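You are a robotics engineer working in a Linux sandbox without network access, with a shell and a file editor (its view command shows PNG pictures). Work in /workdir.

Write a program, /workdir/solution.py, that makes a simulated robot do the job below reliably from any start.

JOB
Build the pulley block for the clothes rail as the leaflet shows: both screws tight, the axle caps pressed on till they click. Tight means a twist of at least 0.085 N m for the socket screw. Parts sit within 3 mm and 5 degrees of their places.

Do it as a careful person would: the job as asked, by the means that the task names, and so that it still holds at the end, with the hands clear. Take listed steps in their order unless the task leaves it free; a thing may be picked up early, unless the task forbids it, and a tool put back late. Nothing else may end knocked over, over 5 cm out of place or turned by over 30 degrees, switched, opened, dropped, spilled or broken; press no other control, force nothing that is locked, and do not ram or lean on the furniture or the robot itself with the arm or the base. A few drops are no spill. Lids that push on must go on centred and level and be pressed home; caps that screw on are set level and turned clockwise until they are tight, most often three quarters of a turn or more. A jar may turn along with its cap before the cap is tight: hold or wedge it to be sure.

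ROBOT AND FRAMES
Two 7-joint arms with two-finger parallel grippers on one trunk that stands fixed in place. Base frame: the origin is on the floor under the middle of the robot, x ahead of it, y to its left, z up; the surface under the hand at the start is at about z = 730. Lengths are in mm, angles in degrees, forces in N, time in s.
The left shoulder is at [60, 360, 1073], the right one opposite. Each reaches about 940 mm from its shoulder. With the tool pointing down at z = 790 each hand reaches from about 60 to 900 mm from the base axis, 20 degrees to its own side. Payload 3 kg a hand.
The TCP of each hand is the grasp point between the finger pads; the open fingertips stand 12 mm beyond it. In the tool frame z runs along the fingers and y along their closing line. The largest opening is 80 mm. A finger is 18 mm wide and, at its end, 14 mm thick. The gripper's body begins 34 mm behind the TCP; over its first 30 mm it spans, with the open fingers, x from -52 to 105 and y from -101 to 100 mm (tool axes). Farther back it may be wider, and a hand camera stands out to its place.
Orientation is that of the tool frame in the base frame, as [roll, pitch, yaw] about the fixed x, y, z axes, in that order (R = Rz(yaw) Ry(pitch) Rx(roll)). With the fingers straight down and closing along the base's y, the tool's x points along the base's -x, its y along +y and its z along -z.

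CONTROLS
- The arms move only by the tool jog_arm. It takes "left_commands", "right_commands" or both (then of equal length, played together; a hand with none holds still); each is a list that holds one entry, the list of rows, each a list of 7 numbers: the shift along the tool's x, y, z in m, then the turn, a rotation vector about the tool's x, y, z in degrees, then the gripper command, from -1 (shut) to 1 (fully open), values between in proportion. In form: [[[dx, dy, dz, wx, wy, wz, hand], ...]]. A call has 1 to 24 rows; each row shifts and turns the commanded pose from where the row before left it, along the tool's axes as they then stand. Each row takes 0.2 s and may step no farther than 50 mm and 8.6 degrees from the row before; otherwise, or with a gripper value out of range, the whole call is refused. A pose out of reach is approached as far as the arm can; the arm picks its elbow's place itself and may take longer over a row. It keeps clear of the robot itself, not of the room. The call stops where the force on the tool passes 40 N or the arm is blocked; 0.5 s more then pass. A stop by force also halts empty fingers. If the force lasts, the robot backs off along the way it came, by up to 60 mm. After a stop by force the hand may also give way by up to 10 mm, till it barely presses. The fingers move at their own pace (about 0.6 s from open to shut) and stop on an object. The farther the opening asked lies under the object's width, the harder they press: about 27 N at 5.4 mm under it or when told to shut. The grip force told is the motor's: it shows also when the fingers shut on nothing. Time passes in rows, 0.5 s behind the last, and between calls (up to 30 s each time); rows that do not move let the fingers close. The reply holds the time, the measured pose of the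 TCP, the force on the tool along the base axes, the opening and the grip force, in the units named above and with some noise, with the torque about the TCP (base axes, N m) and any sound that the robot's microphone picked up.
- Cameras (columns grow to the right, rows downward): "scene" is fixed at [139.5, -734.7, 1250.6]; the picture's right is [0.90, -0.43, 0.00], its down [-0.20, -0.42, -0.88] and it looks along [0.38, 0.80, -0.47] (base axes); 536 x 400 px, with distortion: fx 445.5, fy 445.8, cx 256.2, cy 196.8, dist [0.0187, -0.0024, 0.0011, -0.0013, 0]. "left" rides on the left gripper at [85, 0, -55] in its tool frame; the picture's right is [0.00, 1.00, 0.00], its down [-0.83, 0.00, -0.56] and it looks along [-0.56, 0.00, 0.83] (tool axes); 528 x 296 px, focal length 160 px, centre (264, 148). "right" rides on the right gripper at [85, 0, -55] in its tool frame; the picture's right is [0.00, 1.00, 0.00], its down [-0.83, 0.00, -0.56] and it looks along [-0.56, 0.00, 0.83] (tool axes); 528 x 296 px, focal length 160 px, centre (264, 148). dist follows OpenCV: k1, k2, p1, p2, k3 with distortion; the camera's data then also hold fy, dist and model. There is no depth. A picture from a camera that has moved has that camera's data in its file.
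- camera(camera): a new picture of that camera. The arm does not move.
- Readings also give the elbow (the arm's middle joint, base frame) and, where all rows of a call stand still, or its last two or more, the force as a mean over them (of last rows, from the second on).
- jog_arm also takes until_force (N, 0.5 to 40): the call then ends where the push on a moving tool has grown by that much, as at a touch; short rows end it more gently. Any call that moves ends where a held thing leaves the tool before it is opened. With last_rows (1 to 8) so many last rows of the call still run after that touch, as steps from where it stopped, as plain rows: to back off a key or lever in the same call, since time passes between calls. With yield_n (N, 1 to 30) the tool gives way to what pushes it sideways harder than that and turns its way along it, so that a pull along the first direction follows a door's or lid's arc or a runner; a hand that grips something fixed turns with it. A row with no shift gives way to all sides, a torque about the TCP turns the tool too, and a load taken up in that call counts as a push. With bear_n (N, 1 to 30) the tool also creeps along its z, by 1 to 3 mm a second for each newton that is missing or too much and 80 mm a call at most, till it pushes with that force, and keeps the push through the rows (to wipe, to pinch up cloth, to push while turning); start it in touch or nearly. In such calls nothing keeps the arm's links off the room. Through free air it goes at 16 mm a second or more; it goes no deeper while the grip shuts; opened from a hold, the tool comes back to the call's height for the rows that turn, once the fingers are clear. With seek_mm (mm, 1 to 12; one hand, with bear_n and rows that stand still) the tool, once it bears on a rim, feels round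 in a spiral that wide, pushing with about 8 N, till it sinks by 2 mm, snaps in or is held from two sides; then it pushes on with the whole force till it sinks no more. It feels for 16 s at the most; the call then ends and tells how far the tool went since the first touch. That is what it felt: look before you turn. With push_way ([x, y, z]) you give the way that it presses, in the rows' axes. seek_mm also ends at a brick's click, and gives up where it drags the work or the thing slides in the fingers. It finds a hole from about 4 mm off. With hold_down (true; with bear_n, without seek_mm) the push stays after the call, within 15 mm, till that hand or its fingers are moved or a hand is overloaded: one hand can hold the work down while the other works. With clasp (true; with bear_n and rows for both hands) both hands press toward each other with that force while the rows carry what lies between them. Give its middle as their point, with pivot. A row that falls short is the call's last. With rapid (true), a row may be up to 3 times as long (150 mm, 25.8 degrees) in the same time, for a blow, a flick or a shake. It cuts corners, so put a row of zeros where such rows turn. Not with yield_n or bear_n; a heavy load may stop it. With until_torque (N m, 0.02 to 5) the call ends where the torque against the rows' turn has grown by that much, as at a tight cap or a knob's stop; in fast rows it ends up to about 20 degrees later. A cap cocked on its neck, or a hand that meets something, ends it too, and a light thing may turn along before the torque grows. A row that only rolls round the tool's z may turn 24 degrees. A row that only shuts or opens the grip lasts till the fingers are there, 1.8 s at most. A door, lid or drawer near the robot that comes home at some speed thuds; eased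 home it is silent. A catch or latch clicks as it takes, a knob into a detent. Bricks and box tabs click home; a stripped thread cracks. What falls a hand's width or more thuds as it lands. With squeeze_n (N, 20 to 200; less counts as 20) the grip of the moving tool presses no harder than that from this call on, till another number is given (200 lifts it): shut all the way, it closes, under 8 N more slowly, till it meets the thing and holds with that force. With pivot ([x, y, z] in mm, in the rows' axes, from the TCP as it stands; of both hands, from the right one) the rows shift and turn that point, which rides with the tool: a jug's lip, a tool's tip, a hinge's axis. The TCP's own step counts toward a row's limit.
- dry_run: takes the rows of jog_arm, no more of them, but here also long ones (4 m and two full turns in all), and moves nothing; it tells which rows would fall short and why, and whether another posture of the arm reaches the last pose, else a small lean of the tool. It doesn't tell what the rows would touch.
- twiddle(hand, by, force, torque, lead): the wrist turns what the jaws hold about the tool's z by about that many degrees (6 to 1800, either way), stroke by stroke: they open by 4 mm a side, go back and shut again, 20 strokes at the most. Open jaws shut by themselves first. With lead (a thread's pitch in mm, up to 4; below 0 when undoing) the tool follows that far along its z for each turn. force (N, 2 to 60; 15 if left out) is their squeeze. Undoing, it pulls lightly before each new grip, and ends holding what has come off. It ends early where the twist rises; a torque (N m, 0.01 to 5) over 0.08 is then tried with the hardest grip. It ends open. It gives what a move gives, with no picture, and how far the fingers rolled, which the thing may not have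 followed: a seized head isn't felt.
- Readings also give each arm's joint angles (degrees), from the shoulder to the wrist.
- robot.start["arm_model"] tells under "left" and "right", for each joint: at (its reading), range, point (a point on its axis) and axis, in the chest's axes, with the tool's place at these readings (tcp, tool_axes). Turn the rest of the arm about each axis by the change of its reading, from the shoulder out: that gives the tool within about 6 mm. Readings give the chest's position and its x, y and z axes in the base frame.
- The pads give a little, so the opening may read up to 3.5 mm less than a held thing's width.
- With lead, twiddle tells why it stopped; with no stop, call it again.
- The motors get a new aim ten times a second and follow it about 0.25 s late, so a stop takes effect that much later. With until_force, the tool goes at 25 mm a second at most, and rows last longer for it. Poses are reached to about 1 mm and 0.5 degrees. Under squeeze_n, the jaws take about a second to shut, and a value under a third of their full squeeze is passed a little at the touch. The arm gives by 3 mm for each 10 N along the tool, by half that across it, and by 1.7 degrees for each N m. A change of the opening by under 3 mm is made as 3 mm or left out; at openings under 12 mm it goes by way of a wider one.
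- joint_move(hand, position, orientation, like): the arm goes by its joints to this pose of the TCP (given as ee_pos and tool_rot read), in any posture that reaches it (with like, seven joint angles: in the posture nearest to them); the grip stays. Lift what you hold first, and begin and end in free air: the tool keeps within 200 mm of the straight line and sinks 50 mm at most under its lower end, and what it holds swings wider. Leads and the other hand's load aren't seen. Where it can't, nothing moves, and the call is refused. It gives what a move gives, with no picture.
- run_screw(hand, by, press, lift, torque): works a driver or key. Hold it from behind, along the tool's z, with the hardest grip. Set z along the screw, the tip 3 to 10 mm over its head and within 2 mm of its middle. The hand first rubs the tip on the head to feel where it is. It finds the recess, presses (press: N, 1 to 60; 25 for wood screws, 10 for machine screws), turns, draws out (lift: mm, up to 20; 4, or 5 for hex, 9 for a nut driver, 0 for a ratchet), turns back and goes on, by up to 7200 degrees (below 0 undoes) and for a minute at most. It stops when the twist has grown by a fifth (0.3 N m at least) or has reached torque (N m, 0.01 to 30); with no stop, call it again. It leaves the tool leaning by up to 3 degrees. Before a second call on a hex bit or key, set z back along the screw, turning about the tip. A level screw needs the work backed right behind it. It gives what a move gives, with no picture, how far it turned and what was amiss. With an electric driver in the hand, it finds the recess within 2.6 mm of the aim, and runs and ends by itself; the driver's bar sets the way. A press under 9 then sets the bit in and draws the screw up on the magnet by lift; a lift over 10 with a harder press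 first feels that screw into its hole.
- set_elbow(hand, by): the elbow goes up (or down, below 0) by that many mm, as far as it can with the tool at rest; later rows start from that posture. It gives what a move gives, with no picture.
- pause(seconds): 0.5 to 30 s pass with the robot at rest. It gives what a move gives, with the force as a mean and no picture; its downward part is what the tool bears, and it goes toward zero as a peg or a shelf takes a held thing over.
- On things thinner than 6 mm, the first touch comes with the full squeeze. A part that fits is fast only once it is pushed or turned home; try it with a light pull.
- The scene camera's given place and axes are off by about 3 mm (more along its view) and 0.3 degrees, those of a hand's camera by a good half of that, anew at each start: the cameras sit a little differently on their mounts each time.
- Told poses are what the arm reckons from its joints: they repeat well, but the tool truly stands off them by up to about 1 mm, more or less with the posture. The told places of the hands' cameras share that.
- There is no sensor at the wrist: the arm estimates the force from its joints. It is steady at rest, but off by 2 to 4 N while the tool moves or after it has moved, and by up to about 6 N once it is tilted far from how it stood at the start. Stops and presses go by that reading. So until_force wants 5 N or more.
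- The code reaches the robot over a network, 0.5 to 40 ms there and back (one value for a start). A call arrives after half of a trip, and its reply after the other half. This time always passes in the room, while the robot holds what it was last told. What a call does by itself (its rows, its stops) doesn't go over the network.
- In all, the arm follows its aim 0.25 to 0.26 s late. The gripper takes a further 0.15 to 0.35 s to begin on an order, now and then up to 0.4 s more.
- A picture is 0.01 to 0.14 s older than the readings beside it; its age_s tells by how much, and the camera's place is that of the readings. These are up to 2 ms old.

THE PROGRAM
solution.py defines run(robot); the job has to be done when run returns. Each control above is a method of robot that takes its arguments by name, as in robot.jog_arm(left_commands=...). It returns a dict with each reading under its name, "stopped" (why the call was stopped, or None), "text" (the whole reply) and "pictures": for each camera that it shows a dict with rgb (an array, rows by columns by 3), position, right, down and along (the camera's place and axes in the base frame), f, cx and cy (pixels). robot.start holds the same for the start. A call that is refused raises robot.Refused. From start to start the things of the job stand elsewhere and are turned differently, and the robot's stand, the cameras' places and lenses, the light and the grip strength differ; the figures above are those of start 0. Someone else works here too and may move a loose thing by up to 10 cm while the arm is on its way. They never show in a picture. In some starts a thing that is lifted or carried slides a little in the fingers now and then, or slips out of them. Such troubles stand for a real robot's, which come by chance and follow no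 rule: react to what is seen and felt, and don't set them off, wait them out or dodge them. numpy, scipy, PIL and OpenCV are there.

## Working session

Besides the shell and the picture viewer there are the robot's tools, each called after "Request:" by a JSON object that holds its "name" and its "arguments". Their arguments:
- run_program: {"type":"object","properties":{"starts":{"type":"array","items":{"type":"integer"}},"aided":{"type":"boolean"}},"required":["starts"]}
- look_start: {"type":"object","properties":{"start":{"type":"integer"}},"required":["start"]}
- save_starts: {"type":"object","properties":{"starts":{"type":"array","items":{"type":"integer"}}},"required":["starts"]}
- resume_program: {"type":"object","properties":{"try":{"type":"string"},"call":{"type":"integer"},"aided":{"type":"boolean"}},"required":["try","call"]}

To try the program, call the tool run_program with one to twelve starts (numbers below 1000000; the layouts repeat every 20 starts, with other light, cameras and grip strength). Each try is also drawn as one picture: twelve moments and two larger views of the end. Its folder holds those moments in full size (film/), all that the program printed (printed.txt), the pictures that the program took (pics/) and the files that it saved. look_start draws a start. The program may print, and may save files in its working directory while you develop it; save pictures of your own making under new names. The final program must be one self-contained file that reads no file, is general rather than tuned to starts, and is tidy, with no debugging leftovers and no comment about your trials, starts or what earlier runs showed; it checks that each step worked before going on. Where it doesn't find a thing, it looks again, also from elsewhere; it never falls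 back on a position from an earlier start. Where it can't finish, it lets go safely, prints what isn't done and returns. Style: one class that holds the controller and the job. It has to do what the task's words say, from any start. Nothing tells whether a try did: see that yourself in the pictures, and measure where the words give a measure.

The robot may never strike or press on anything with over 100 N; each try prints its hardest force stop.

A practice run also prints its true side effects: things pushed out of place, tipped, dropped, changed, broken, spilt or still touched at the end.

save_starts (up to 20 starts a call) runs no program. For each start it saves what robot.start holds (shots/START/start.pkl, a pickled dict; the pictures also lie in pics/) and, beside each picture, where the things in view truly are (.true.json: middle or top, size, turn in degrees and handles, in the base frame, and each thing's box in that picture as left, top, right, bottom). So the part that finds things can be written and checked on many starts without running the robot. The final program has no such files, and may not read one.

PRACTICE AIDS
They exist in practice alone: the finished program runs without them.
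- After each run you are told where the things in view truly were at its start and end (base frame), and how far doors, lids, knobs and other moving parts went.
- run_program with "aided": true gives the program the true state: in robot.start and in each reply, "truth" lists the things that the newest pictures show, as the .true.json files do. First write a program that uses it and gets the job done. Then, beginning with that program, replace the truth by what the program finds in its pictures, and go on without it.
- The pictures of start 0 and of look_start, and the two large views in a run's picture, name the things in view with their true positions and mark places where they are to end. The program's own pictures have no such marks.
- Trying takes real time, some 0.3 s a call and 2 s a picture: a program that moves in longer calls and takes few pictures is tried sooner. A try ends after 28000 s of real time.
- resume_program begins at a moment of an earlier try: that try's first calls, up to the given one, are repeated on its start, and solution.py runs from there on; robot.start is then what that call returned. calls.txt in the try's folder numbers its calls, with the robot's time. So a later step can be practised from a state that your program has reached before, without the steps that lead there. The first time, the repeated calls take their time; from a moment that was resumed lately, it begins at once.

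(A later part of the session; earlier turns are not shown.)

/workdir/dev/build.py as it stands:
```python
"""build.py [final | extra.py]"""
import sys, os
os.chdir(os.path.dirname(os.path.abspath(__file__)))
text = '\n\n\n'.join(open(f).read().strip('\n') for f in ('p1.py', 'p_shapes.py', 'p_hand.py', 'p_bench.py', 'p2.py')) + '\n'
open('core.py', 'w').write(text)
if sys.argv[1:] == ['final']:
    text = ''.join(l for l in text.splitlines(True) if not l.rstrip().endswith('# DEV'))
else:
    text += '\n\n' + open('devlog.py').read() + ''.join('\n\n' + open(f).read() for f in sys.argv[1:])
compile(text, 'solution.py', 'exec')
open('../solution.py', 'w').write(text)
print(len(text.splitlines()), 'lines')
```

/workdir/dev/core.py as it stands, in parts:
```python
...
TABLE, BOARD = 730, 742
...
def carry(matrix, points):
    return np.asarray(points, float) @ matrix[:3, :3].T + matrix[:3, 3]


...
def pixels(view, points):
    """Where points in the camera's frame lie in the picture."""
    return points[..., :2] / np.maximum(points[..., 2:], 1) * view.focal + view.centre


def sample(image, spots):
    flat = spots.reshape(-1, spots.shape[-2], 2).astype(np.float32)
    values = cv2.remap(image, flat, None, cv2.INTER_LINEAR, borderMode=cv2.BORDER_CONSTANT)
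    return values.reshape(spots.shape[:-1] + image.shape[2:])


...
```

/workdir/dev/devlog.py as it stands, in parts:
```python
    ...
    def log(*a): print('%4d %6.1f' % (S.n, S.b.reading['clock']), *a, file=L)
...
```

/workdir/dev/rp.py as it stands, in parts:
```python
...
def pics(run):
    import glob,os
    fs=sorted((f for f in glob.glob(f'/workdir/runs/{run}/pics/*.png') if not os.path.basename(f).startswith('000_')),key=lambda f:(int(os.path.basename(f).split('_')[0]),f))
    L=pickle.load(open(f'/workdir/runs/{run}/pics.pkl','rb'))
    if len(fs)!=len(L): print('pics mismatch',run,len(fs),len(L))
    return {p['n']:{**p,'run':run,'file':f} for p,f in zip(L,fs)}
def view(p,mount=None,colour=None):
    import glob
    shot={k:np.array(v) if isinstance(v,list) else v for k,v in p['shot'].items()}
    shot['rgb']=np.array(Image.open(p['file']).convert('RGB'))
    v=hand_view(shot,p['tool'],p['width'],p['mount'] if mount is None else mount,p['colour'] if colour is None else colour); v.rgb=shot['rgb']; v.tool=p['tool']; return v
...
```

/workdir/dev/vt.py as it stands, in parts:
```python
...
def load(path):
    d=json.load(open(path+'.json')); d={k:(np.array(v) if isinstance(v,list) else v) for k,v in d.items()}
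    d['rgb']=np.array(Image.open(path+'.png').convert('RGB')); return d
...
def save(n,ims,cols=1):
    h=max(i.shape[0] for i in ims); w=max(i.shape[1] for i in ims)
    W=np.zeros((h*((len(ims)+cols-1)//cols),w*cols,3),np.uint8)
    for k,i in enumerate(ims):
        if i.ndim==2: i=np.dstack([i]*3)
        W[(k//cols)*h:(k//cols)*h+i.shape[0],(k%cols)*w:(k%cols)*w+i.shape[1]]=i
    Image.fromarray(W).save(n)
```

```bash
cd /workdir; cat dev/lg.sh dev/dr.sh; ls runs | tail -14; grep -n "RETURN_DRIVER" runs/019_start122/log.txt; awk '/RETURN_DRIVER/{f=1} f' runs/019_start122/log.txt | cut -c1-230 | head -70
```

```text
#!/bin/bash
# lg.sh RUN FROM TO
awk -v a=$2 -v b=$3 '$1>=a && $1<=b' /workdir/runs/$1/log.txt | grep -v -E "  pic |dry_run" | sed -e "s/{'bear_n': 8}/B/; s/{'until_force': \([0-9]*\)}/U\1/; s/HELD truth-est/H/; s/truth-est/T/; s/  */ /g; s/jog //; s/stopped in row.*/STOP/; s/ Mz [-0-9.]* / /; s/array//g; s/ lean 0 / /; s/ [0-9.]*s$//; s/\[ /[/g" | cut -c1-${4:-170}
#!/bin/bash
# dr.sh RUN NAME LINES : log after the drop of NAME
n=$(grep -E "DROP $2|$2 slipped" /workdir/runs/$1/log.txt | head -1 | awk '{print $1}')
/workdir/dev/lg.sh $1 $n 9999 400 | grep -E "recognise|confirm|SNAG|ways|DRAG|SEARCH|SET_DOWN|INSERT" | sed -e "s/$2//; s/moved \[[^]]*\]//; s/moved//; s/\[(.*)\] T/T/; s/RuntimeError//; s/recognise/rec/; s/confirm/con/; s/share //; s/merit //; s/  */ /g" | cut -d' ' -f2,4- | awk '!(/^[0-9]+ rec/ && / 0\.[0-2][0-9] -?[0-9]/)' | cut -c1-110 | head -${3:-12}
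017_start117
018_start100
019_start120
019_start121
019_start122
019_start123
019_start124
019_start125
019_start126
019_start127
019_start128
019_start129
019_start130
019_start131
618: 390  670.0 RETURN_DRIVER right
647: 407  696.6 RETURN_DRIVER right
693: 433  740.5 RETURN_DRIVER right
832: 552  875.3 RETURN_DRIVER right
 390  670.0 RETURN_DRIVER right
 390  670.0 INSERT right 
 390  670.0 SIGHT right   
 391  670.7   jog r 1  [ 473.5 -117.4  915.1] [102.3  -0.6  -0.5] F [1.6, 2.1, 0.0] Mz 0.12 w 25.4 HELD truth-est [0.6 0.2 0.2] tilt 0 yaw -55 
 392  673.4   jog r 11  [ 540.  -305.1  924.1] [67.4 -0.5 -0.8] F [0.1, 3.3, 0.6] Mz 0.07 w 25.4 HELD truth-est [0.8 0.  0.2] tilt 1 yaw -90 
 393  673.4   pic 93 right
 393  673.4     tip hex screwdriver [ 0.8 -0.8] 0.58 slack inf lean 0.6 truth-est [0.5 0.1 0.2] tilt 1 yaw -90
 393  673.4     host [0. 0. 0.]
 394  674.3   jog r 1  [ 540.1 -304.6  913.3] [67.5 -0.5 -0.3] F [0.1, 1.6, 0.7] Mz 0.12 w 25.4 HELD truth-est [-0.2  0.5 -0. ] tilt 0 yaw -90 
 395  675.0   jog r 1  [ 540.  -304.9  914.1] [67.4 -0.5 -0.3] F [0.2, 1.5, 0.8] Mz 0.14 w 25.4 HELD truth-est [-0.1 -0.2  0.2] tilt 0 yaw -90 
 396  680.3   jog r 24 {'until_force': 5} [ 540.2 -304.5  890.1] [67.4 -0.5 -0.3] F [0.6, 1.8, 0.5] Mz 0.15 w 25.4 HELD truth-est [ 0.7 -0.6  0.2] tilt 0 yaw -90 
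 397  685.6   jog r 24 {'until_force': 5} [ 540.9 -304.6  866.3] [67.4 -0.4 -0.2] F [0.5, 1.3, 0.9] Mz 0.15 w 25.4 HELD truth-est [ 0.1 -0.5  0. ] tilt 0 yaw -90 
 398  688.1   jog r 9 {'until_force': 5} [ 540.3 -304.3  859.2] [67.4 -0.5 -0.3] F [0.9, 1.6, 1.4] Mz 0.18 w 25.4 HELD truth-est [-0.4  0.2  0.1] tilt 0 yaw -90 stopped in row 9 (right hand): the force on the tool changed by as mu
 399  689.5   jog r 2  [ 540.3 -304.3  859.2] [67.4 -0.5 -0.3] F [1.2, 1.6, 1.1] Mz 0.17 w 35.4  
 399  689.5 CHECK_SEATED right hex screwdriver (65, -254, 844)
 400  690.4   jog r 2  [ 540.4 -304.7  906.1] [67.4 -0.5 -0.3] F [1.3, 1.6, -0.4] Mz 0.22 w 35.4  
 401  691.5   jog r 3  [ 540.3 -304.7  905.9] [67.4 -0.5 -0.3] F [1.2, 1.7, -0.2] Mz 0.22 w 35.4  
 402  691.5   pic 94 right
 402  691.5     confirm 1 hex screwdriver [ 538.1 -309.1  814.4] moved [-2.  -4.3 -0.6] lean 0 share 0.50 merit 3.5  truth-est [0.9 2.1 0.6] tilt 2 yaw -90 0.0s
 402  691.5 FIND right hex screwdriver
 403  692.3   jog r 1  [ 540.4 -304.6  925.1] [67.4 -0.5 -0.3] F [0.2, 2.3, 1.4] Mz -0.01 w 35.4  
 404  693.6   jog r 4  [ 554.3 -271.5  933.5] [66.8  0.1 -0.2] F [0.8, 1.8, 0.5] Mz 0.05 w 35.4  
 405  693.6   pic 95 right
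 406  696.6   jog r 12  [ 575.5 -309.2  933.5] [-8.2  0.  -0.2] F [0.2, 3.3, 0.5] Mz 0.11 w 35.4  
 407  696.6   pic 96 right
 407  696.6     confirm 2 hex screwdriver [ 538.1 -309.3  814.7] moved [-2.  -4.6 -0.3] lean 0 share 0.44 merit 3.2  truth-est [0.9 2.3 0.3] tilt 2 yaw -90 0.1s
 407  696.6     confirm 2 hex screwdriver [ 538.1 -309.3  814.7] moved [-2.  -4.6 -0.3] lean 0 share 0.44 merit 3.2  truth-est [0.9 2.3 0.3] tilt 2 yaw -90 0.1s
 407  696.6     recognise 2 hex screwdriver [ 565.3 -271.8  783. ] moved  lean 64 share 0.19 merit -2.3 [(64, -2.5), (62, -3.0), (67, -3.4)] truth-est [-26.3 -35.2  32. ] tilt 2 yaw -90 4.2s
 407  696.6 SNAG RuntimeError('the hex screwdriver is not in its seat')
 407  696.6 RETURN_DRIVER right
 407  696.6 FIND right hex screwdriver
 408  702.1   jog r 3  [ 572.6 -314.5  933.3] [-8.7  0.1 -0.2] F [1.5, 4.0, 0.7] Mz 0.12 w 35.4  
 409  702.1   pic 97 right
 410  705.0   jog r 12  [ 552.1 -277.2  933.3] [66.2  0.1 -0.1] F [1.5, 2.6, 1.7] Mz 0.16 w 35.4  
 411  705.0   pic 98 right
 411  705.0     confirm 2 hex screwdriver [ 538.1 -309.4  814.6] moved [-2.  -4.7 -0.4] lean 0 share 0.44 merit 3.1  truth-est [0.9 2.4 0.4] tilt 2 yaw -90 0.1s
 411  705.0     confirm 2 hex screwdriver [ 538.1 -309.4  814.6] moved [-2.  -4.7 -0.4] lean 0 share 0.44 merit 3.1  truth-est [0.9 2.4 0.4] tilt 2 yaw -90 0.1s
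 411  705.0     recognise 2 hex screwdriver [ 564.5 -279.9  779.8] moved  lean 58 share 0.17 merit -2.6 [(64, -2.9), (66, -3.7), (86, -3.8)] truth-est [-25.5 -27.1  35.2] tilt 2 yaw -90 3.8s
 411  705.0 TAKE right hex screwdriver  
 412  705.0   dry_run {'stopped': None, 'every row is in reach': ''} every row is in reach
 413  710.9   jog r 5  [ 538.2 -309.4  905.8] [67.3  0.1 -0.1] F [0.6, 1.5, 0.9] Mz 0.09 w 40.5  
 414  710.9   pic 99 right
 414  710.9     confirm 1 hex screwdriver [ 538.2 -308.8  814.3] moved [ 0.1  0.6 -0.3] lean 0 share 0.49 merit 3.3  truth-est [0.8 1.8 0.7] tilt 2 yaw -90 0.0s
 414  710.9     confirm 3 hex screwdriver [ 538.1 -309.3  814.4] moved [-0.   0.2 -0.2] lean 0 share 0.46 merit 4.5  truth-est [0.9 2.3 0.6] tilt 2 yaw -90 0.1s
 415  713.9   jog r 12 {'until_force': 7} [ 538.2 -309.3  858.2] [67.7  0.1 -0.1] F [1.1, 1.1, 1.9] Mz 0.2 w 40.5  
 416  715.0   jog r 2  [ 538.3 -309.3  858.2] [67.7  0.1 -0.1] F [1.1, 1.0, 2.0] Mz 0.21 w 25.4  
 416  715.0   ways 760 ('cost 4', array([67.5, -0. ,  0. ]), array([67.5, -0. ,  0. ]), 'lean 0')
 416  715.0 INSERT right 
 416  715.0 SIGHT right   
 417  716.1   jog r 2  [ 538.6 -309.4  912.8] [67.7  0.1 -0. ] F [0.1, 2.1, 0.7] Mz 0.12 w 25.4 HELD truth-est [1.4 2.4 0.8] tilt 2 yaw -90 
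 418  717.6   jog r 5  [ 538.2 -309.7  922.9] [67.7  0.1 -0.1] F [0.1, 1.6, 0.8] Mz 0.12 w 25.4 HELD truth-est [0.8 2.8 0.7] tilt 2 yaw -90 
 419  717.6   pic 100 right
 419  717.6     tip hex screwdriver [-4.8  0.2] 0.50 slack inf lean 0.1 truth-est [0.8 2.8 0.7] tilt 2 yaw -90
 419  717.6     host [0. 0. 0.]
 420  718.5   jog r 1  [ 537.7 -309.3  912. ] [67.7  0.1 -0.1] F [-0.7, 1.4, 1.0] Mz 0.27 w 25.4 HELD truth-est [1.3 2.4 0.6] tilt 2 yaw -90 
 421  719.2   jog r 1  [ 537.8 -309.3  911.6] [67.7  0.1 -0.1] F [-0.8, 1.9, 0.9] Mz 0.26 w 25.4 HELD truth-est [ 1.2  2.4 -0. ] tilt 2 yaw -90 
 422  724.5   jog r 24 {'until_force': 6} [ 538.  -309.5  887.9] [67.7  0.1 -0. ] F [-0.7, 1.4, 1.0] Mz 0.24 w 25.4 HELD truth-est [1.  2.5 0.7] tilt 2 yaw -90 
 423  729.8   jog r 24 {'until_force': 6} [ 538.  -309.   863.8] [67.7  0.1 -0.1] F [-0.1, 0.7, 1.0] Mz 0.21 w 25.4 HELD truth-est [1.  3.1 0.8] tilt 2 yaw -90 
 424  732.1   jog r 8 {'until_force': 6} [ 537.9 -309.2  858.3] [67.7  0.1 -0. ] F [-0.6, 1.1, 2.6] Mz 0.16 w 25.4 HELD truth-est [1.1 3.2 0.3] tilt 2 yaw -90 stopped in row 8 (right hand): the force on the tool changed by as much
 425  733.5   jog r 2  [ 537.9 -309.2  858.3] [67.7  0.1 -0.1] F [-0.5, 1.1, 2.4] Mz 0.17 w 35.4  
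 425  733.5 CHECK_SEATED right hex screwdriver (65, -254, 844)
 426  734.4   jog r 2  [ 537.5 -309.6  905.2] [67.7  0.1 -0.1] F [1.0, 1.7, 1.1] Mz 0.16 w 35.4  
 427  735.5   jog r 3  [ 537.5 -309.6  905.6] [67.7  0.1 -0.1] F [0.8, 1.6, 1.1] Mz 0.17 w 35.4  
 428  735.5   pic 101 right
 428  735.5     confirm 1 hex screwdriver [ 539.9 -310.7  814.4] moved [-0.2 -5.9 -0.6] lean 0 share 0.46 merit 2.8  truth-est [0.1 3.7 0.6] tilt 3 yaw -90 0.0s
 428  735.5 FIND right hex screwdriver
 429  736.3   jog r 1  [ 537.6 -309.2  924.2] [67.7  0.1 -0.1] F [1.5, 2.8, 1.8] Mz 0.06 w 35.4  
 430  737.6   jog r 4  [ 552.  -277.3  933.9] [66.3 -0.  -0.1] F [-0.4, 1.9, 0.8] Mz 0.09 w 35.4  
 431  737.6   pic 102 right
 432  740.5   jog r 12  [ 572.4 -315.1  934.6] [-9.2  0.1 -0.1] F [0.3, 2.6, 1.4] Mz 0.23 w 35.4  
```

```bash
cd /workdir; dev/lg.sh 019_start122 433 470 200 | head -50
```

```text
 433 740.5 confirm 2 hex screwdriver [539.9 -311.1 814.8] moved [-0.2 -6.4 -0.2] share 0.42 merit 2.7 T [0.1 4.1 0.2] tilt 3 yaw -90
 433 740.5 confirm 2 hex screwdriver [539.9 -311.1 814.8] moved [-0.2 -6.4 -0.2] share 0.42 merit 2.7 T [0.1 4.1 0.2] tilt 3 yaw -90
 433 740.5 recognise 2 hex screwdriver [570.4 -303.5 765.7] moved lean 57 share 0.14 merit -3.0 [(58, -3.2), (86, -3.7), (86, -3.7)] T [-30.4 -3.5 49.3] tilt 3 yaw -90
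 433 740.5 SNAG RuntimeError('the hex screwdriver is not in its seat')
 433 740.5 RETURN_DRIVER right
 433 740.5 FIND right hex screwdriver
 434 745.2 r 4 [575. -307.3 933.7] [5.6 0.1 0. ] F [-0.2, 1.0, 1.6] w 35.4 
 436 748.6 r 14 [536.3 -276.1 933.8] [95.9 -0. -0.1] F [2.5, 1.2, 1.8] w 35.4 
 437 748.6 confirm 2 hex screwdriver [540.2 -311.1 814.5] moved [0.1 -6.4 -0.5] share 0.44 merit 3.1 T [-0.2 4.1 0.5] tilt 3 yaw -90
 437 748.6 confirm 2 hex screwdriver [540.2 -311.1 814.5] moved [0.1 -6.4 -0.5] share 0.44 merit 3.1 T [-0.2 4.1 0.5] tilt 3 yaw -90
 437 748.6 recognise 2 hex screwdriver [526. -274.3 802.1] moved lean 67 share 0.17 merit -3.1 [(69, -3.2), (57, -3.2), (57, -3.4)] T [14. -32.7 12.9] tilt 3 yaw -90
 437 748.6 TAKE right hex screwdriver 
 439 754.3 r 6 [540.6 -311.1 905. ] [67.6 0.1 0.1] F [0.5, 2.3, 0.6] w 40.5 
 440 754.3 confirm 1 hex screwdriver [539.7 -310.8 814.2] moved [-0.4 0.3 -0.3] share 0.46 merit 2.7 T [0.3 3.8 0.8] tilt 3 yaw -90
 440 754.3 confirm 3 hex screwdriver [539.9 -311. 814.1] moved [-0.2 0.2 -0.4] share 0.45 merit 4.2 T [0.1 4. 0.9] tilt 3 yaw -90
 441 757.4 r 12 U7 [540.3 -311.4 858.7] [67.6 0.1 0.1] F [-0.3, 2.3, 1.5] w 40.5 
 442 758.7 r 2 [540.1 -311.1 858.8] [67.6 0. 0.2] F [-1.6, 3.7, 1.6] w 25.4 
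 442 758.7 ways 760 ('cost 6', ([67.5, -0. , 0. ]), ([37.5, -0. , 0. ]), 'lean 0')
 442 758.7 INSERT right 
 442 758.7 SIGHT right 
 443 759.6 r 2 [540.3 -311.2 912.8] [67.6 0.1 0.1] F [0.2, 2.2, -0.2] w 25.4 H [0.8 3.2 0.5] tilt 3 yaw -90 
 444 761.1 r 5 [540.6 -311.4 923.4] [67.6 0.1 0.1] F [0.5, 2.2, 0.2] w 25.4 H [0.5 3.4 0.9] tilt 3 yaw -90 
 445 761.1 tip hex screwdriver [-5.2 2.2] 0.52 slack inf lean 1.3 T [1.2 3.1 0.9] tilt 3 yaw -90
 445 761.1 host [0. 0. 0.]
 446 762.0 r 1 [540. -310.7 912.8] [67.7 -0.1 -1.2] F [0.1, 0.9, 0.6] w 25.4 H [1.9 3.6 0.5] tilt 3 yaw -90 
 447 762.7 r 1 [540.1 -310.8 912.9] [67.7 -0.1 -1.2] F [0.1, 1.1, 0.5] w 25.4 H [1.8 3.7 0.4] tilt 3 yaw -90 
 448 765.9 r 24 U7 [540. -310.7 902.9] [67.7 -0.1 -1.2] F [0.2, 1.3, 1.8] w 25.4 H [0.9 2.6 0.4] tilt 3 yaw -90 STOP
 449 766.6 r 1 [539.8 -311. 905.1] [67.6 -0.1 -1.2] F [0.7, 1.6, 0.2] w 25.4 H [1.1 2.9 0.2] tilt 3 yaw -90 
 450 767.3 r 1 [539.9 -310.9 905.1] [67.7 -0.1 -1.2] F [0.7, 1.6, 0.2] w 25.4 H [1. 2.8 0.2] tilt 3 yaw -90 
 451 769.1 r 24 U7 [539.6 -311.5 902.8] [67.7 -0.1 -1.2] F [0.3, 2.4, 0.3] w 25.4 H [1.3 3.4 0.5] tilt 3 yaw -90 STOP
 452 769.9 r 1 [539.6 -311.7 905. ] [67.6 -0.1 -1.2] F [0.0, 2.8, -0.4] w 25.4 H [1.3 3.6 0.3] tilt 3 yaw -90 
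 453 770.6 r 1 [541.2 -310.5 904.8] [67.7 -0.1 -1.2] F [0.2, 3.2, -0.6] w 25.4 H [1.7 3.4 0.5] tilt 3 yaw -90 
 454 772.3 r 24 U7 [540.9 -311.2 902.9] [67.7 -0.1 -1.2] F [0.1, 3.9, 1.0] w 25.4 H [1. 3.1 0.4] tilt 3 yaw -90 STOP
 455 773.0 r 1 [540.7 -311.5 905.2] [67.6 -0.1 -1.2] F [0.7, 4.0, 0.6] w 25.4 H [1.2 3.4 0.1] tilt 3 yaw -90 
 456 773.7 r 1 [539.2 -309.7 904.9] [67.1 -0.1 -1.2] F [1.0, 4.2, 1.0] w 25.4 H [1.7 3.6 0.4] tilt 3 yaw -90 
 457 775.5 r 24 U7 [539.2 -309.5 902.8] [67.2 -0.1 -1.2] F [1.1, 4.1, 1.3] w 25.4 H [1.7 3.4 0.5] tilt 3 yaw -90 STOP
 457 775.5 SIGHT right 
 458 776.3 r 1 [539.7 -309.7 923.3] [67.2 -0.1 -1.2] F [0.0, 2.1, 0.4] w 25.4 H [1.2 3.6 -0. ] tilt 3 yaw -90 
 459 777.4 r 3 [540.2 -311.2 923. ] [67.7 -0.1 -1.2] F [-0.1, 1.8, 0.6] w 25.4 H [1.7 3.1 0.3] tilt 3 yaw -90 
 460 777.4 tip hex screwdriver [-5.2 -0.4] 0.55 slack 1 lean 2.9 T [0.9 1.4 0.2] tilt 3 yaw -90
 460 777.4 host [0. 0. 0.]
 461 778.2 r 1 [540.1 -311.1 912.4] [67.7 3.1 -1. ] F [2.1, 1.9, 2.0] w 25.4 H [1.1 1.5 0.9] tilt 1 yaw -90 
 462 778.9 r 1 [540. -311. 912.5] [67.7 3. -1. ] F [2.1, 1.8, 2.1] w 25.4 H [0.2 1.3 0.8] tilt 1 yaw -90 
 463 779.6 r 1 [540.1 -311. 912.5] [67.7 3. -1. ] F [2.1, 1.9, 2.1] w 25.4 H [0.1 1.3 0.8] tilt 1 yaw -90 
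 464 782.9 r 24 U7 [540.6 -310.5 903.1] [67.7 3. -1. ] F [0.7, 2.9, 2.0] w 25.4 H [0.6 1.8 0.2] tilt 1 yaw -90 STOP
 465 783.6 r 1 [540. -310.3 905.1] [67.7 3. -0.9] F [0.3, 3.0, 0.7] w 25.4 H [0.3 1.6 0.2] tilt 1 yaw -90 
 466 784.5 r 1 [538.8 -311. 905.7] [67.3 2.5 -1.3] F [-0.5, 2.4, 0.2] w 25.4 H [1. 1. 0.6] tilt 0 yaw -90 
 467 786.2 r 24 U7 [538.9 -310.8 903. ] [67.3 2.5 -1.3] F [-1.1, 2.0, 2.2] w 25.4 H [0.9 0.8 0.3] tilt 0 yaw -90 STOP
 468 786.9 r 1 [539. -311. 905.5] [67.3 2.5 -1.3] F [-0.9, 2.5, 1.2] w 25.4 H [0.8 1. -0.2] tilt 0 yaw -90 
 469 787.6 r 1 [541. -311.1 905.1] [67.3 3.1 -1.3] F [-1.3, 2.0, 1.4] w 25.4 H [1. 1.6 0.2] tilt 1 yaw -90 
```

```bash
cd /workdir; ls runs | cut -d_ -f1 | uniq -c | tr '\n' ' '; echo; grep -l "slipped from" runs/*/log.txt | while read f; do grep "slipped from" $f | sed "s#^#$(basename $(dirname $f)) #" | cut -c1-120; done
```

```text
      1 002       1 003       1 004       1 005       1 006       1 007       1 008       1 009       1 010       4 011       1 013       8 014       3 015       1 016       5 017       1 018      12 019 
014_start69  285  524.9 SNAG RuntimeError('the hex screwdriver slipped from the fingers')
014_start72  142  229.6 SNAG RuntimeError('the hanging eye slipped from the fingers')
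014_start77   40   72.4 SNAG RuntimeError('the axle slipped from the fingers')
019_start121  104  156.8 SNAG RuntimeError('the flanged bush slipped from the fingers')
019_start123  122  183.4 SNAG RuntimeError('the flanged bush slipped from the fingers')
019_start123  188  276.7 SNAG RuntimeError('the small sheave slipped from the fingers')
019_start123  202  299.6 SNAG RuntimeError('the small sheave slipped from the fingers')
```

```bash
cd /workdir; for r in runs/019_*; do echo "$(basename $r) $(grep -E 'DROP (axle [0-9]|socket|hex)' $r/log.txt | awk '{printf "%s:%s ", $1,$4}') SEARCH $(grep SEARCH $r/log.txt | awk '{printf "%s ", $1}')"; done; cat dev/vt.py | head -30; python3 - <<'E'
import pickle
L=pickle.load(open('/workdir/runs/019_start120/pics.pkl','rb'))
print([t for t in L[20]['truth'] if 'screw' in t['name']][:2])
E
```

```text
019_start120 220:socket  SEARCH 230 
019_start121 285:socket  SEARCH 291 326 
019_start122  SEARCH 92 
019_start123  SEARCH 
019_start124 259:socket  SEARCH 273 302 
019_start125 323:socket  SEARCH 
019_start126 342:hex  SEARCH 130 
019_start127 216:socket  SEARCH 226 
019_start128 39:axle  SEARCH 49 83 
019_start129 60:axle  SEARCH 
019_start130 61:axle 347:hex  SEARCH 
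019_start131 39:axle  SEARCH 
import numpy as np, cv2, json, pickle
from PIL import Image
def load(path):
    d=json.load(open(path+'.json')); d={k:(np.array(v) if isinstance(v,list) else v) for k,v in d.items()}
    d['rgb']=np.array(Image.open(path+'.png').convert('RGB')); return d
def proj(c,P):
    q=np.asarray(P,float)-c['position']; z=q@c['along']; x=q@c['right']/z; y=q@c['down']/z
    if 'dist' in c:
        k1,k2,p1,p2,k3=c['dist']; r2=x*x+y*y; s=1+k1*r2+k2*r2*r2+k3*r2**3
        x,y=x*s+2*p1*x*y+p2*(r2+2*x*x),y*s+p1*(r2+2*y*y)+2*p2*x*y
    return np.stack([c['cx']+c['f']*x,c['cy']+c.get('fy',c['f'])*y],-1)
def ortho(c,x,y,z,hx,hy,s=6,grid=10,gain=1.0,off=-0.5):
    xs=x+hx-(np.arange(int(2*hx*s))+.5)/s; ys=y+hy-(np.arange(int(2*hy*s))+.5)/s
    X,Y=np.meshgrid(xs,ys,indexing='ij'); uv=proj(c,np.stack([X,Y,0*X+z],-1)).astype(np.float32)+off
    im=cv2.remap(c['rgb'],uv[...,0],uv[...,1],cv2.INTER_CUBIC)
    im=np.clip(255*(im/255.)**(1/gain),0,255).astype(np.uint8)
    if grid:
        for gx in np.arange(-(hx//grid)*grid,hx+.1,grid):
            for gy in np.arange(-(hy//grid)*grid,hy+.1,grid):
                cv2.drawMarker(im,(int((hy-gy)*s),int((hx-gx)*s)),(255,0,0) if gx==0 or gy==0 else (0,255,255),cv2.MARKER_CROSS,5,1)
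    return im
def save(n,ims,cols=1):
    h=max(i.shape[0] for i in ims); w=max(i.shape[1] for i in ims)
    W=np.zeros((h*((len(ims)+cols-1)//cols),w*cols,3),np.uint8)
    for k,i in enumerate(ims):
        if i.ndim==2: i=np.dstack([i]*3)
        W[(k//cols)*h:(k//cols)*h+i.shape[0],(k%cols)*w:(k%cols)*w+i.shape[1]]=i
    Image.fromarray(W).save(n)
[{'name': 'socket screw', 'centre': [445.0, -165.0, 769.0], 'size': [10.0, 10.0, 46.0], 'yaw': -90.0, 'tilt': 0, 'foot_top_z': [746.0, 792.0]}, {'name': 'socket screw', 'centre': [495.0, -165.0, 769.0], 'size': [10.0, 10.0, 46.0], 'yaw': -90.0, 'tilt': 0, 'foot_top_z': [746.0, 792.0]}]
```

```bash
cd /workdir/dev; python3 build.py >/dev/null; cat > t_news.py <<'E'
from rp import *
import vt,sys
def news(view, earlier):
    rows, columns = np.indices(view.clear.shape)
    rays = np.dstack([(np.dstack([columns, rows]) - view.centre) / view.focal, np.ones(rows.shape)]) @ view.camera[:3, :3].T
    ground = view.camera[:3, 3] + rays * ((BOARD + 10 - view.camera[2, 3]) / np.minimum(rays[..., 2:], -0.1))
    spots = pixels(earlier, carry(np.linalg.inv(earlier.camera), ground))
    change = np.log(view.image + 6) - np.log(sample(earlier.image, spots) + 6)
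    change -= cv2.medianBlur(np.uint8(np.clip(128 + 100 * change, 0, 255)), 31) / np.float32(100) - 1.28
    return change
ims=[]
for run,n in (('019_start120',230),('019_start128',49),('019_start124',273)):
    P=pics(run); ns=sorted(P); after=[k for k in ns if k>n][:6]
    for k in after[:2]:
        p=P[k]; e=min((q for q in P.values() if q['n']<40 and q['hand']==p['hand']),key=lambda q:np.linalg.norm(q['tool']-p['tool']))
        V,E=view(p),view(e,p['mount'],p['colour'])
        c=news(V,E)
        ims+= [V.rgb[::-1,::-1], np.uint8(np.clip(128+300*c,0,255))[::-1,::-1]]
vt.save('/tmp/a.png',ims,4)
E
python3 t_news.py
```

```text
(no output)
```

View /tmp/a.png

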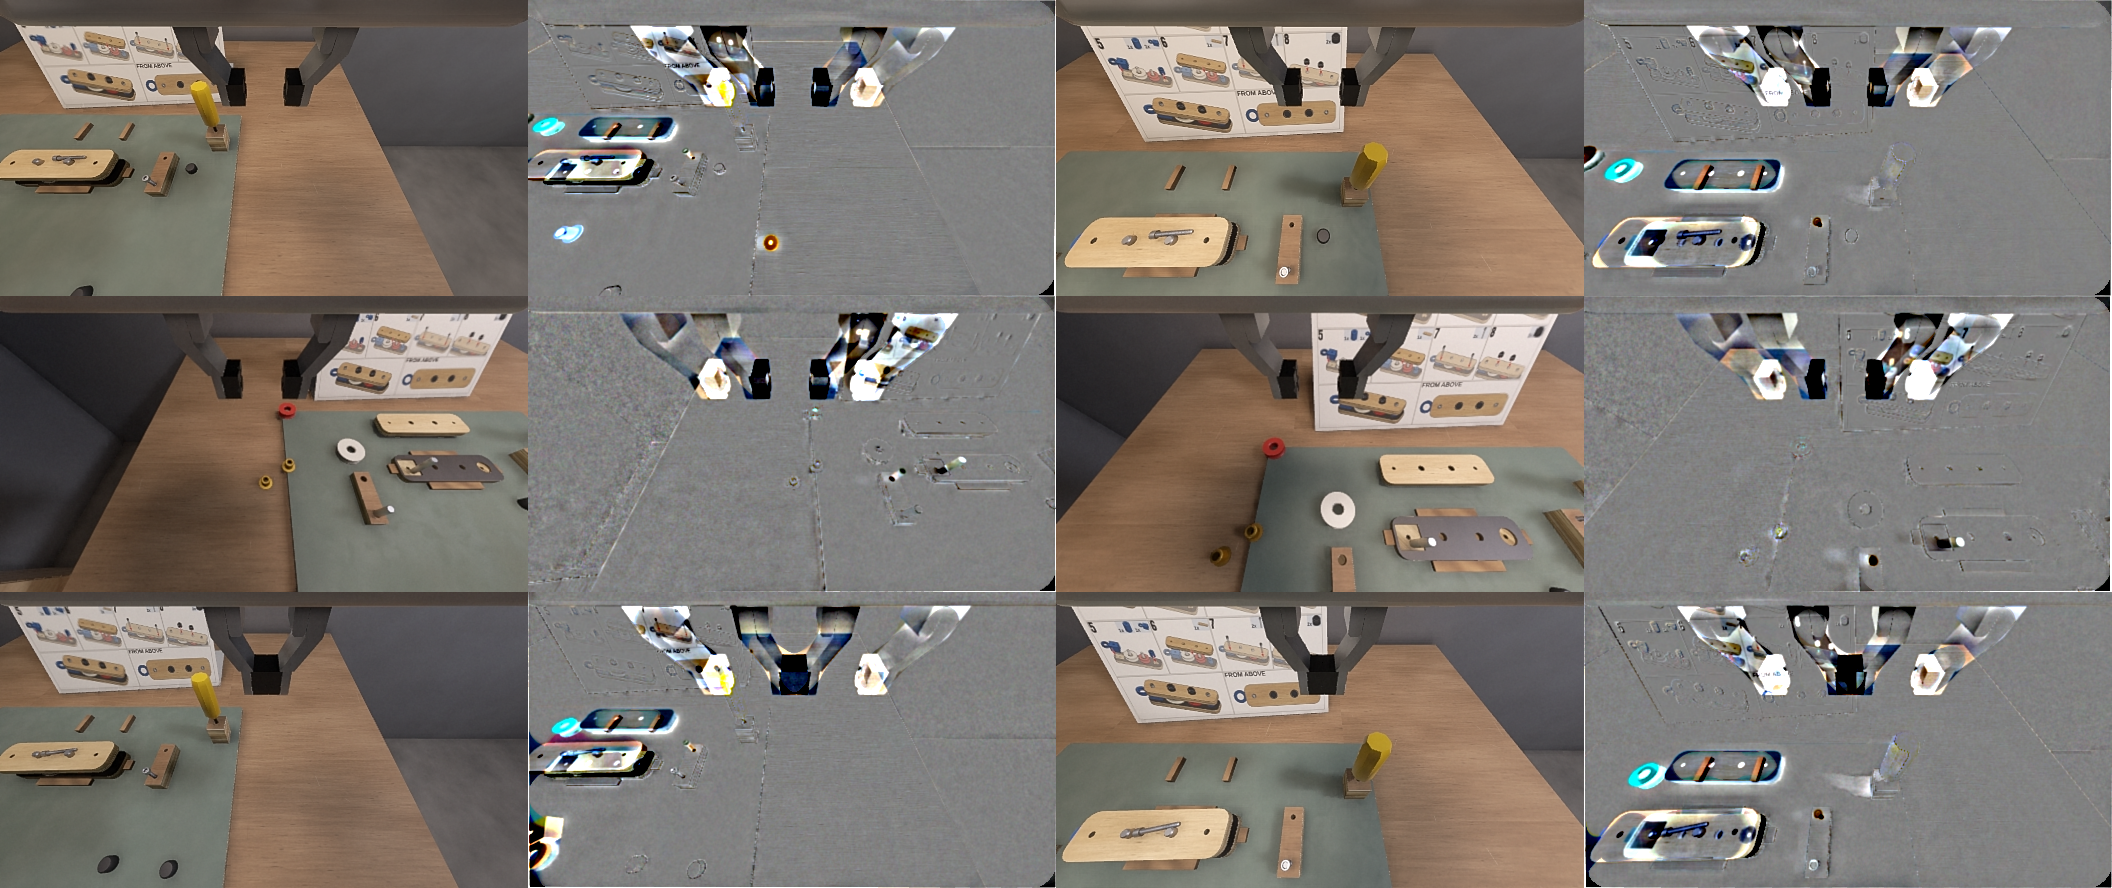

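```bash
cd /workdir; for r in 128 129 130 131; do echo == $r; dev/dr.sh 019_start$r axle 16 | grep -v "con "; done; echo == 126; dev/dr.sh 019_start126 "hex screwdriver" 22 | grep -v "con "; echo == 130;  dev/dr.sh 019_start130 "hex screwdriver" 22| grep -v "con "
```

```text
== 128
41 SNAG ('DRILL the slipped')
45 rec 2 [514.2 41.9 758.7] lean 90 0.31 0.2 T [2.8 25.1 14.3] tilt 0 yaw -90
45 rec 2 [322.7 174.8 755.1] lean 75 0.47 1.9 T [122.3 -9.8 13.9] tilt 0 yaw -90
49 rec 2 [312.4 164.8 758.6] lean 77 0.33 0.5 T [132.6 0.2 10.4] tilt 0 yaw -90
49 SEARCH left 
64 rec 2 [516.6 64. 771.3] lean 56 0.41 1.2 T [0.4 3. 1.7] tilt 0 yaw -90
64 rec 2 [726.3 158.1 797.2] lean 62 0.41 1.1 T [-209.3 -91.1 -24.2] tilt 0 yaw -90
64 rec 2 [561.9 160.5 758.4] lean 58 0.35 0.5 T [-44.9 -93.5 14.6] tilt 0 yaw -90
64 rec 2 [720.4 138.1 794.2] lean 90 0.47 1.9 T [-203.4 -71.1 -21.2] tilt 0 yaw -90
64 rec 2 [523. 34.6 767.1] lean 70 0.32 0.3 T [-6. 32.4 5.9] tilt 0 yaw -90
74 rec 2 [512.2 74.3 770.7] lean 41 0.41 1.7 T [4.8 -7.3 2.3] tilt 0 yaw -90
79 rec 2 [738. 156.2 809.3] lean 34 0.37 0.8 T [-221. -89.2 -36.3] tilt 0 yaw -90
83 rec 2 [515.5 43.8 758.7] lean 90 0.32 0.4 T [1.5 23.2 14.3] tilt 0 yaw -90
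83 SEARCH left 
== 129
62 SNAG ('DRILL the slipped')
68 rec 2 [584.8 -122. 759.3] lean 90 0.44 2.5 T [13.2 1. -0.3] tilt 90 yaw -85
71 SNAG ('the is no longer where it was')
75 rec 2 [594.7 -118.7 751.8] lean 73 0.58 4.4 T [3.3 -2.3 7.2] tilt 90 yaw -85
75 ways 0 []
75 DRAG right 
83 rec 2 [612.8 -143.7 769.7] lean 46 0.46 2.7 T [2.2 7.7 -15.7] tilt 110 yaw 106
90 SNAG ('the fingers closed to 0 mm on the ')
95 rec 2 [614.3 -134.3 752.7] lean 73 0.69 5.9 T [0.7 -1.7 1.3] tilt 110 yaw 106
98 SNAG ('the is no longer where it was')
== 130
63 SNAG ('DRILL the slipped')
69 rec 2 [637.2 -133.9 758.8] lean 90 0.51 3.7 T [3.8 -6.1 0.2] tilt 90 yaw -132
72 SNAG ('the is no longer where it was')
77 rec 2 [640.6 -138.6 758.9] lean 90 0.77 8.6 T [0.4 -1.4 0.1] tilt 90 yaw -132
82 ways 63 ('cost 56', ([137.9, -20. , 0. ]), ([105., 70., 0.]), 'lean 0')
82 INSERT right 
102 ways 760 ('cost 2', ([-90., -0., 0.]), ([-90., -0., 0.]), 'lean 0')
102 INSERT left 
== 131
41 SNAG ('DRILL the slipped')
45 rec 2 [576. 34.9 758.9] lean 90 0.33 0.5 T [-0. -4.9 18.1] tilt 0 yaw -90
49 rec 2 [488.4 158.5 750.7] lean 77 0.39 0.9 T [6.6 6.5 18.3] tilt 0 yaw -90
54 ways 800 ('cost 0', ([-74.9, -0. , 0. ]), ([-74.9, -0. , 0. ]), 'lean 0')
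54 INSERT left 
68 rec 2 flanged bush [389.8 37.8 750.6] 0.81 11.3 T [0.2 -0.8 0.4] tilt 0 yaw -90
73 ways 760 ('cost 0', ([-90., -0., 0.]), ([-89.9, -0. , 0. ]), 'lean 0')
73 INSERT left 
76 SNAG ('DRILL the flanged bush slipped')
80 rec 2 flanged bush [401.7 36.2 750.6] 0.76 9.4 T [0.3 -1.2 0.4] tilt 0 yaw -90
== 126
344 SNAG ('DRILL the slipped')
348 rec 2 [429.7 24.4 755. ] lean 86 0.58 6.0 T [50.3 35.6 22. ] tilt 111 yaw -11
352 rec 2 [479.1 61.7 778. ] lean 112 0.57 7.4 T [0.9 -1.7 -1. ] tilt 111 yaw -11
355 SNAG ('the is no longer where it was')
360 rec 2 [479.7 62.2 778.4] lean 111 0.60 7.8 T [0.3 -2.2 -1.4] tilt 111 yaw -11
365 ways 18 ('cost 4', ([37.3, -0.8, 0.7]), ([185.7, 20. , 0. ]), 'lean 90')
365 SET_DOWN right 
375 rec 2 [376.5 60.2 754.9] lean 86 0.56 7.1 T [0.5 -2.2 0.1] tilt 90 yaw 95
375 ways 0 []
378 SNAG ('the is no longer where it was')
383 rec 2 [376.6 60.5 754.9] lean 86 0.57 7.3 T [0.4 -2.5 0.1] tilt 90 yaw 95
383 ways 0 []
386 SNAG ('the is no longer where it was')
== 130
349 SNAG ('DRILL the slipped')
353 rec 2 [718.7 -229.5 754.7] lean 86 0.55 6.9 T [-1.7 -0.5 0.3] tilt 90 yaw 25
357 rec 2 [718. -229.2 754.9] lean 86 0.54 6.6 T [-1. -0.8 0.1] tilt 90 yaw 25
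357 ways 0 []
360 SNAG ('the is no longer where it was')
365 rec 2 [718.4 -229.4 755.3] lean 86 0.57 7.5 T [-1.4 -0.6 -0.3] tilt 90 yaw 25
365 ways 0 []
368 SNAG ('the is no longer where it was')
373 rec 2 [717.7 -228.7 755. ] lean 86 0.54 6.6 T [-0.7 -1.3 0. ] tilt 90 yaw 25
373 ways 0 []
376 SNAG ('the is no longer where it was')
```

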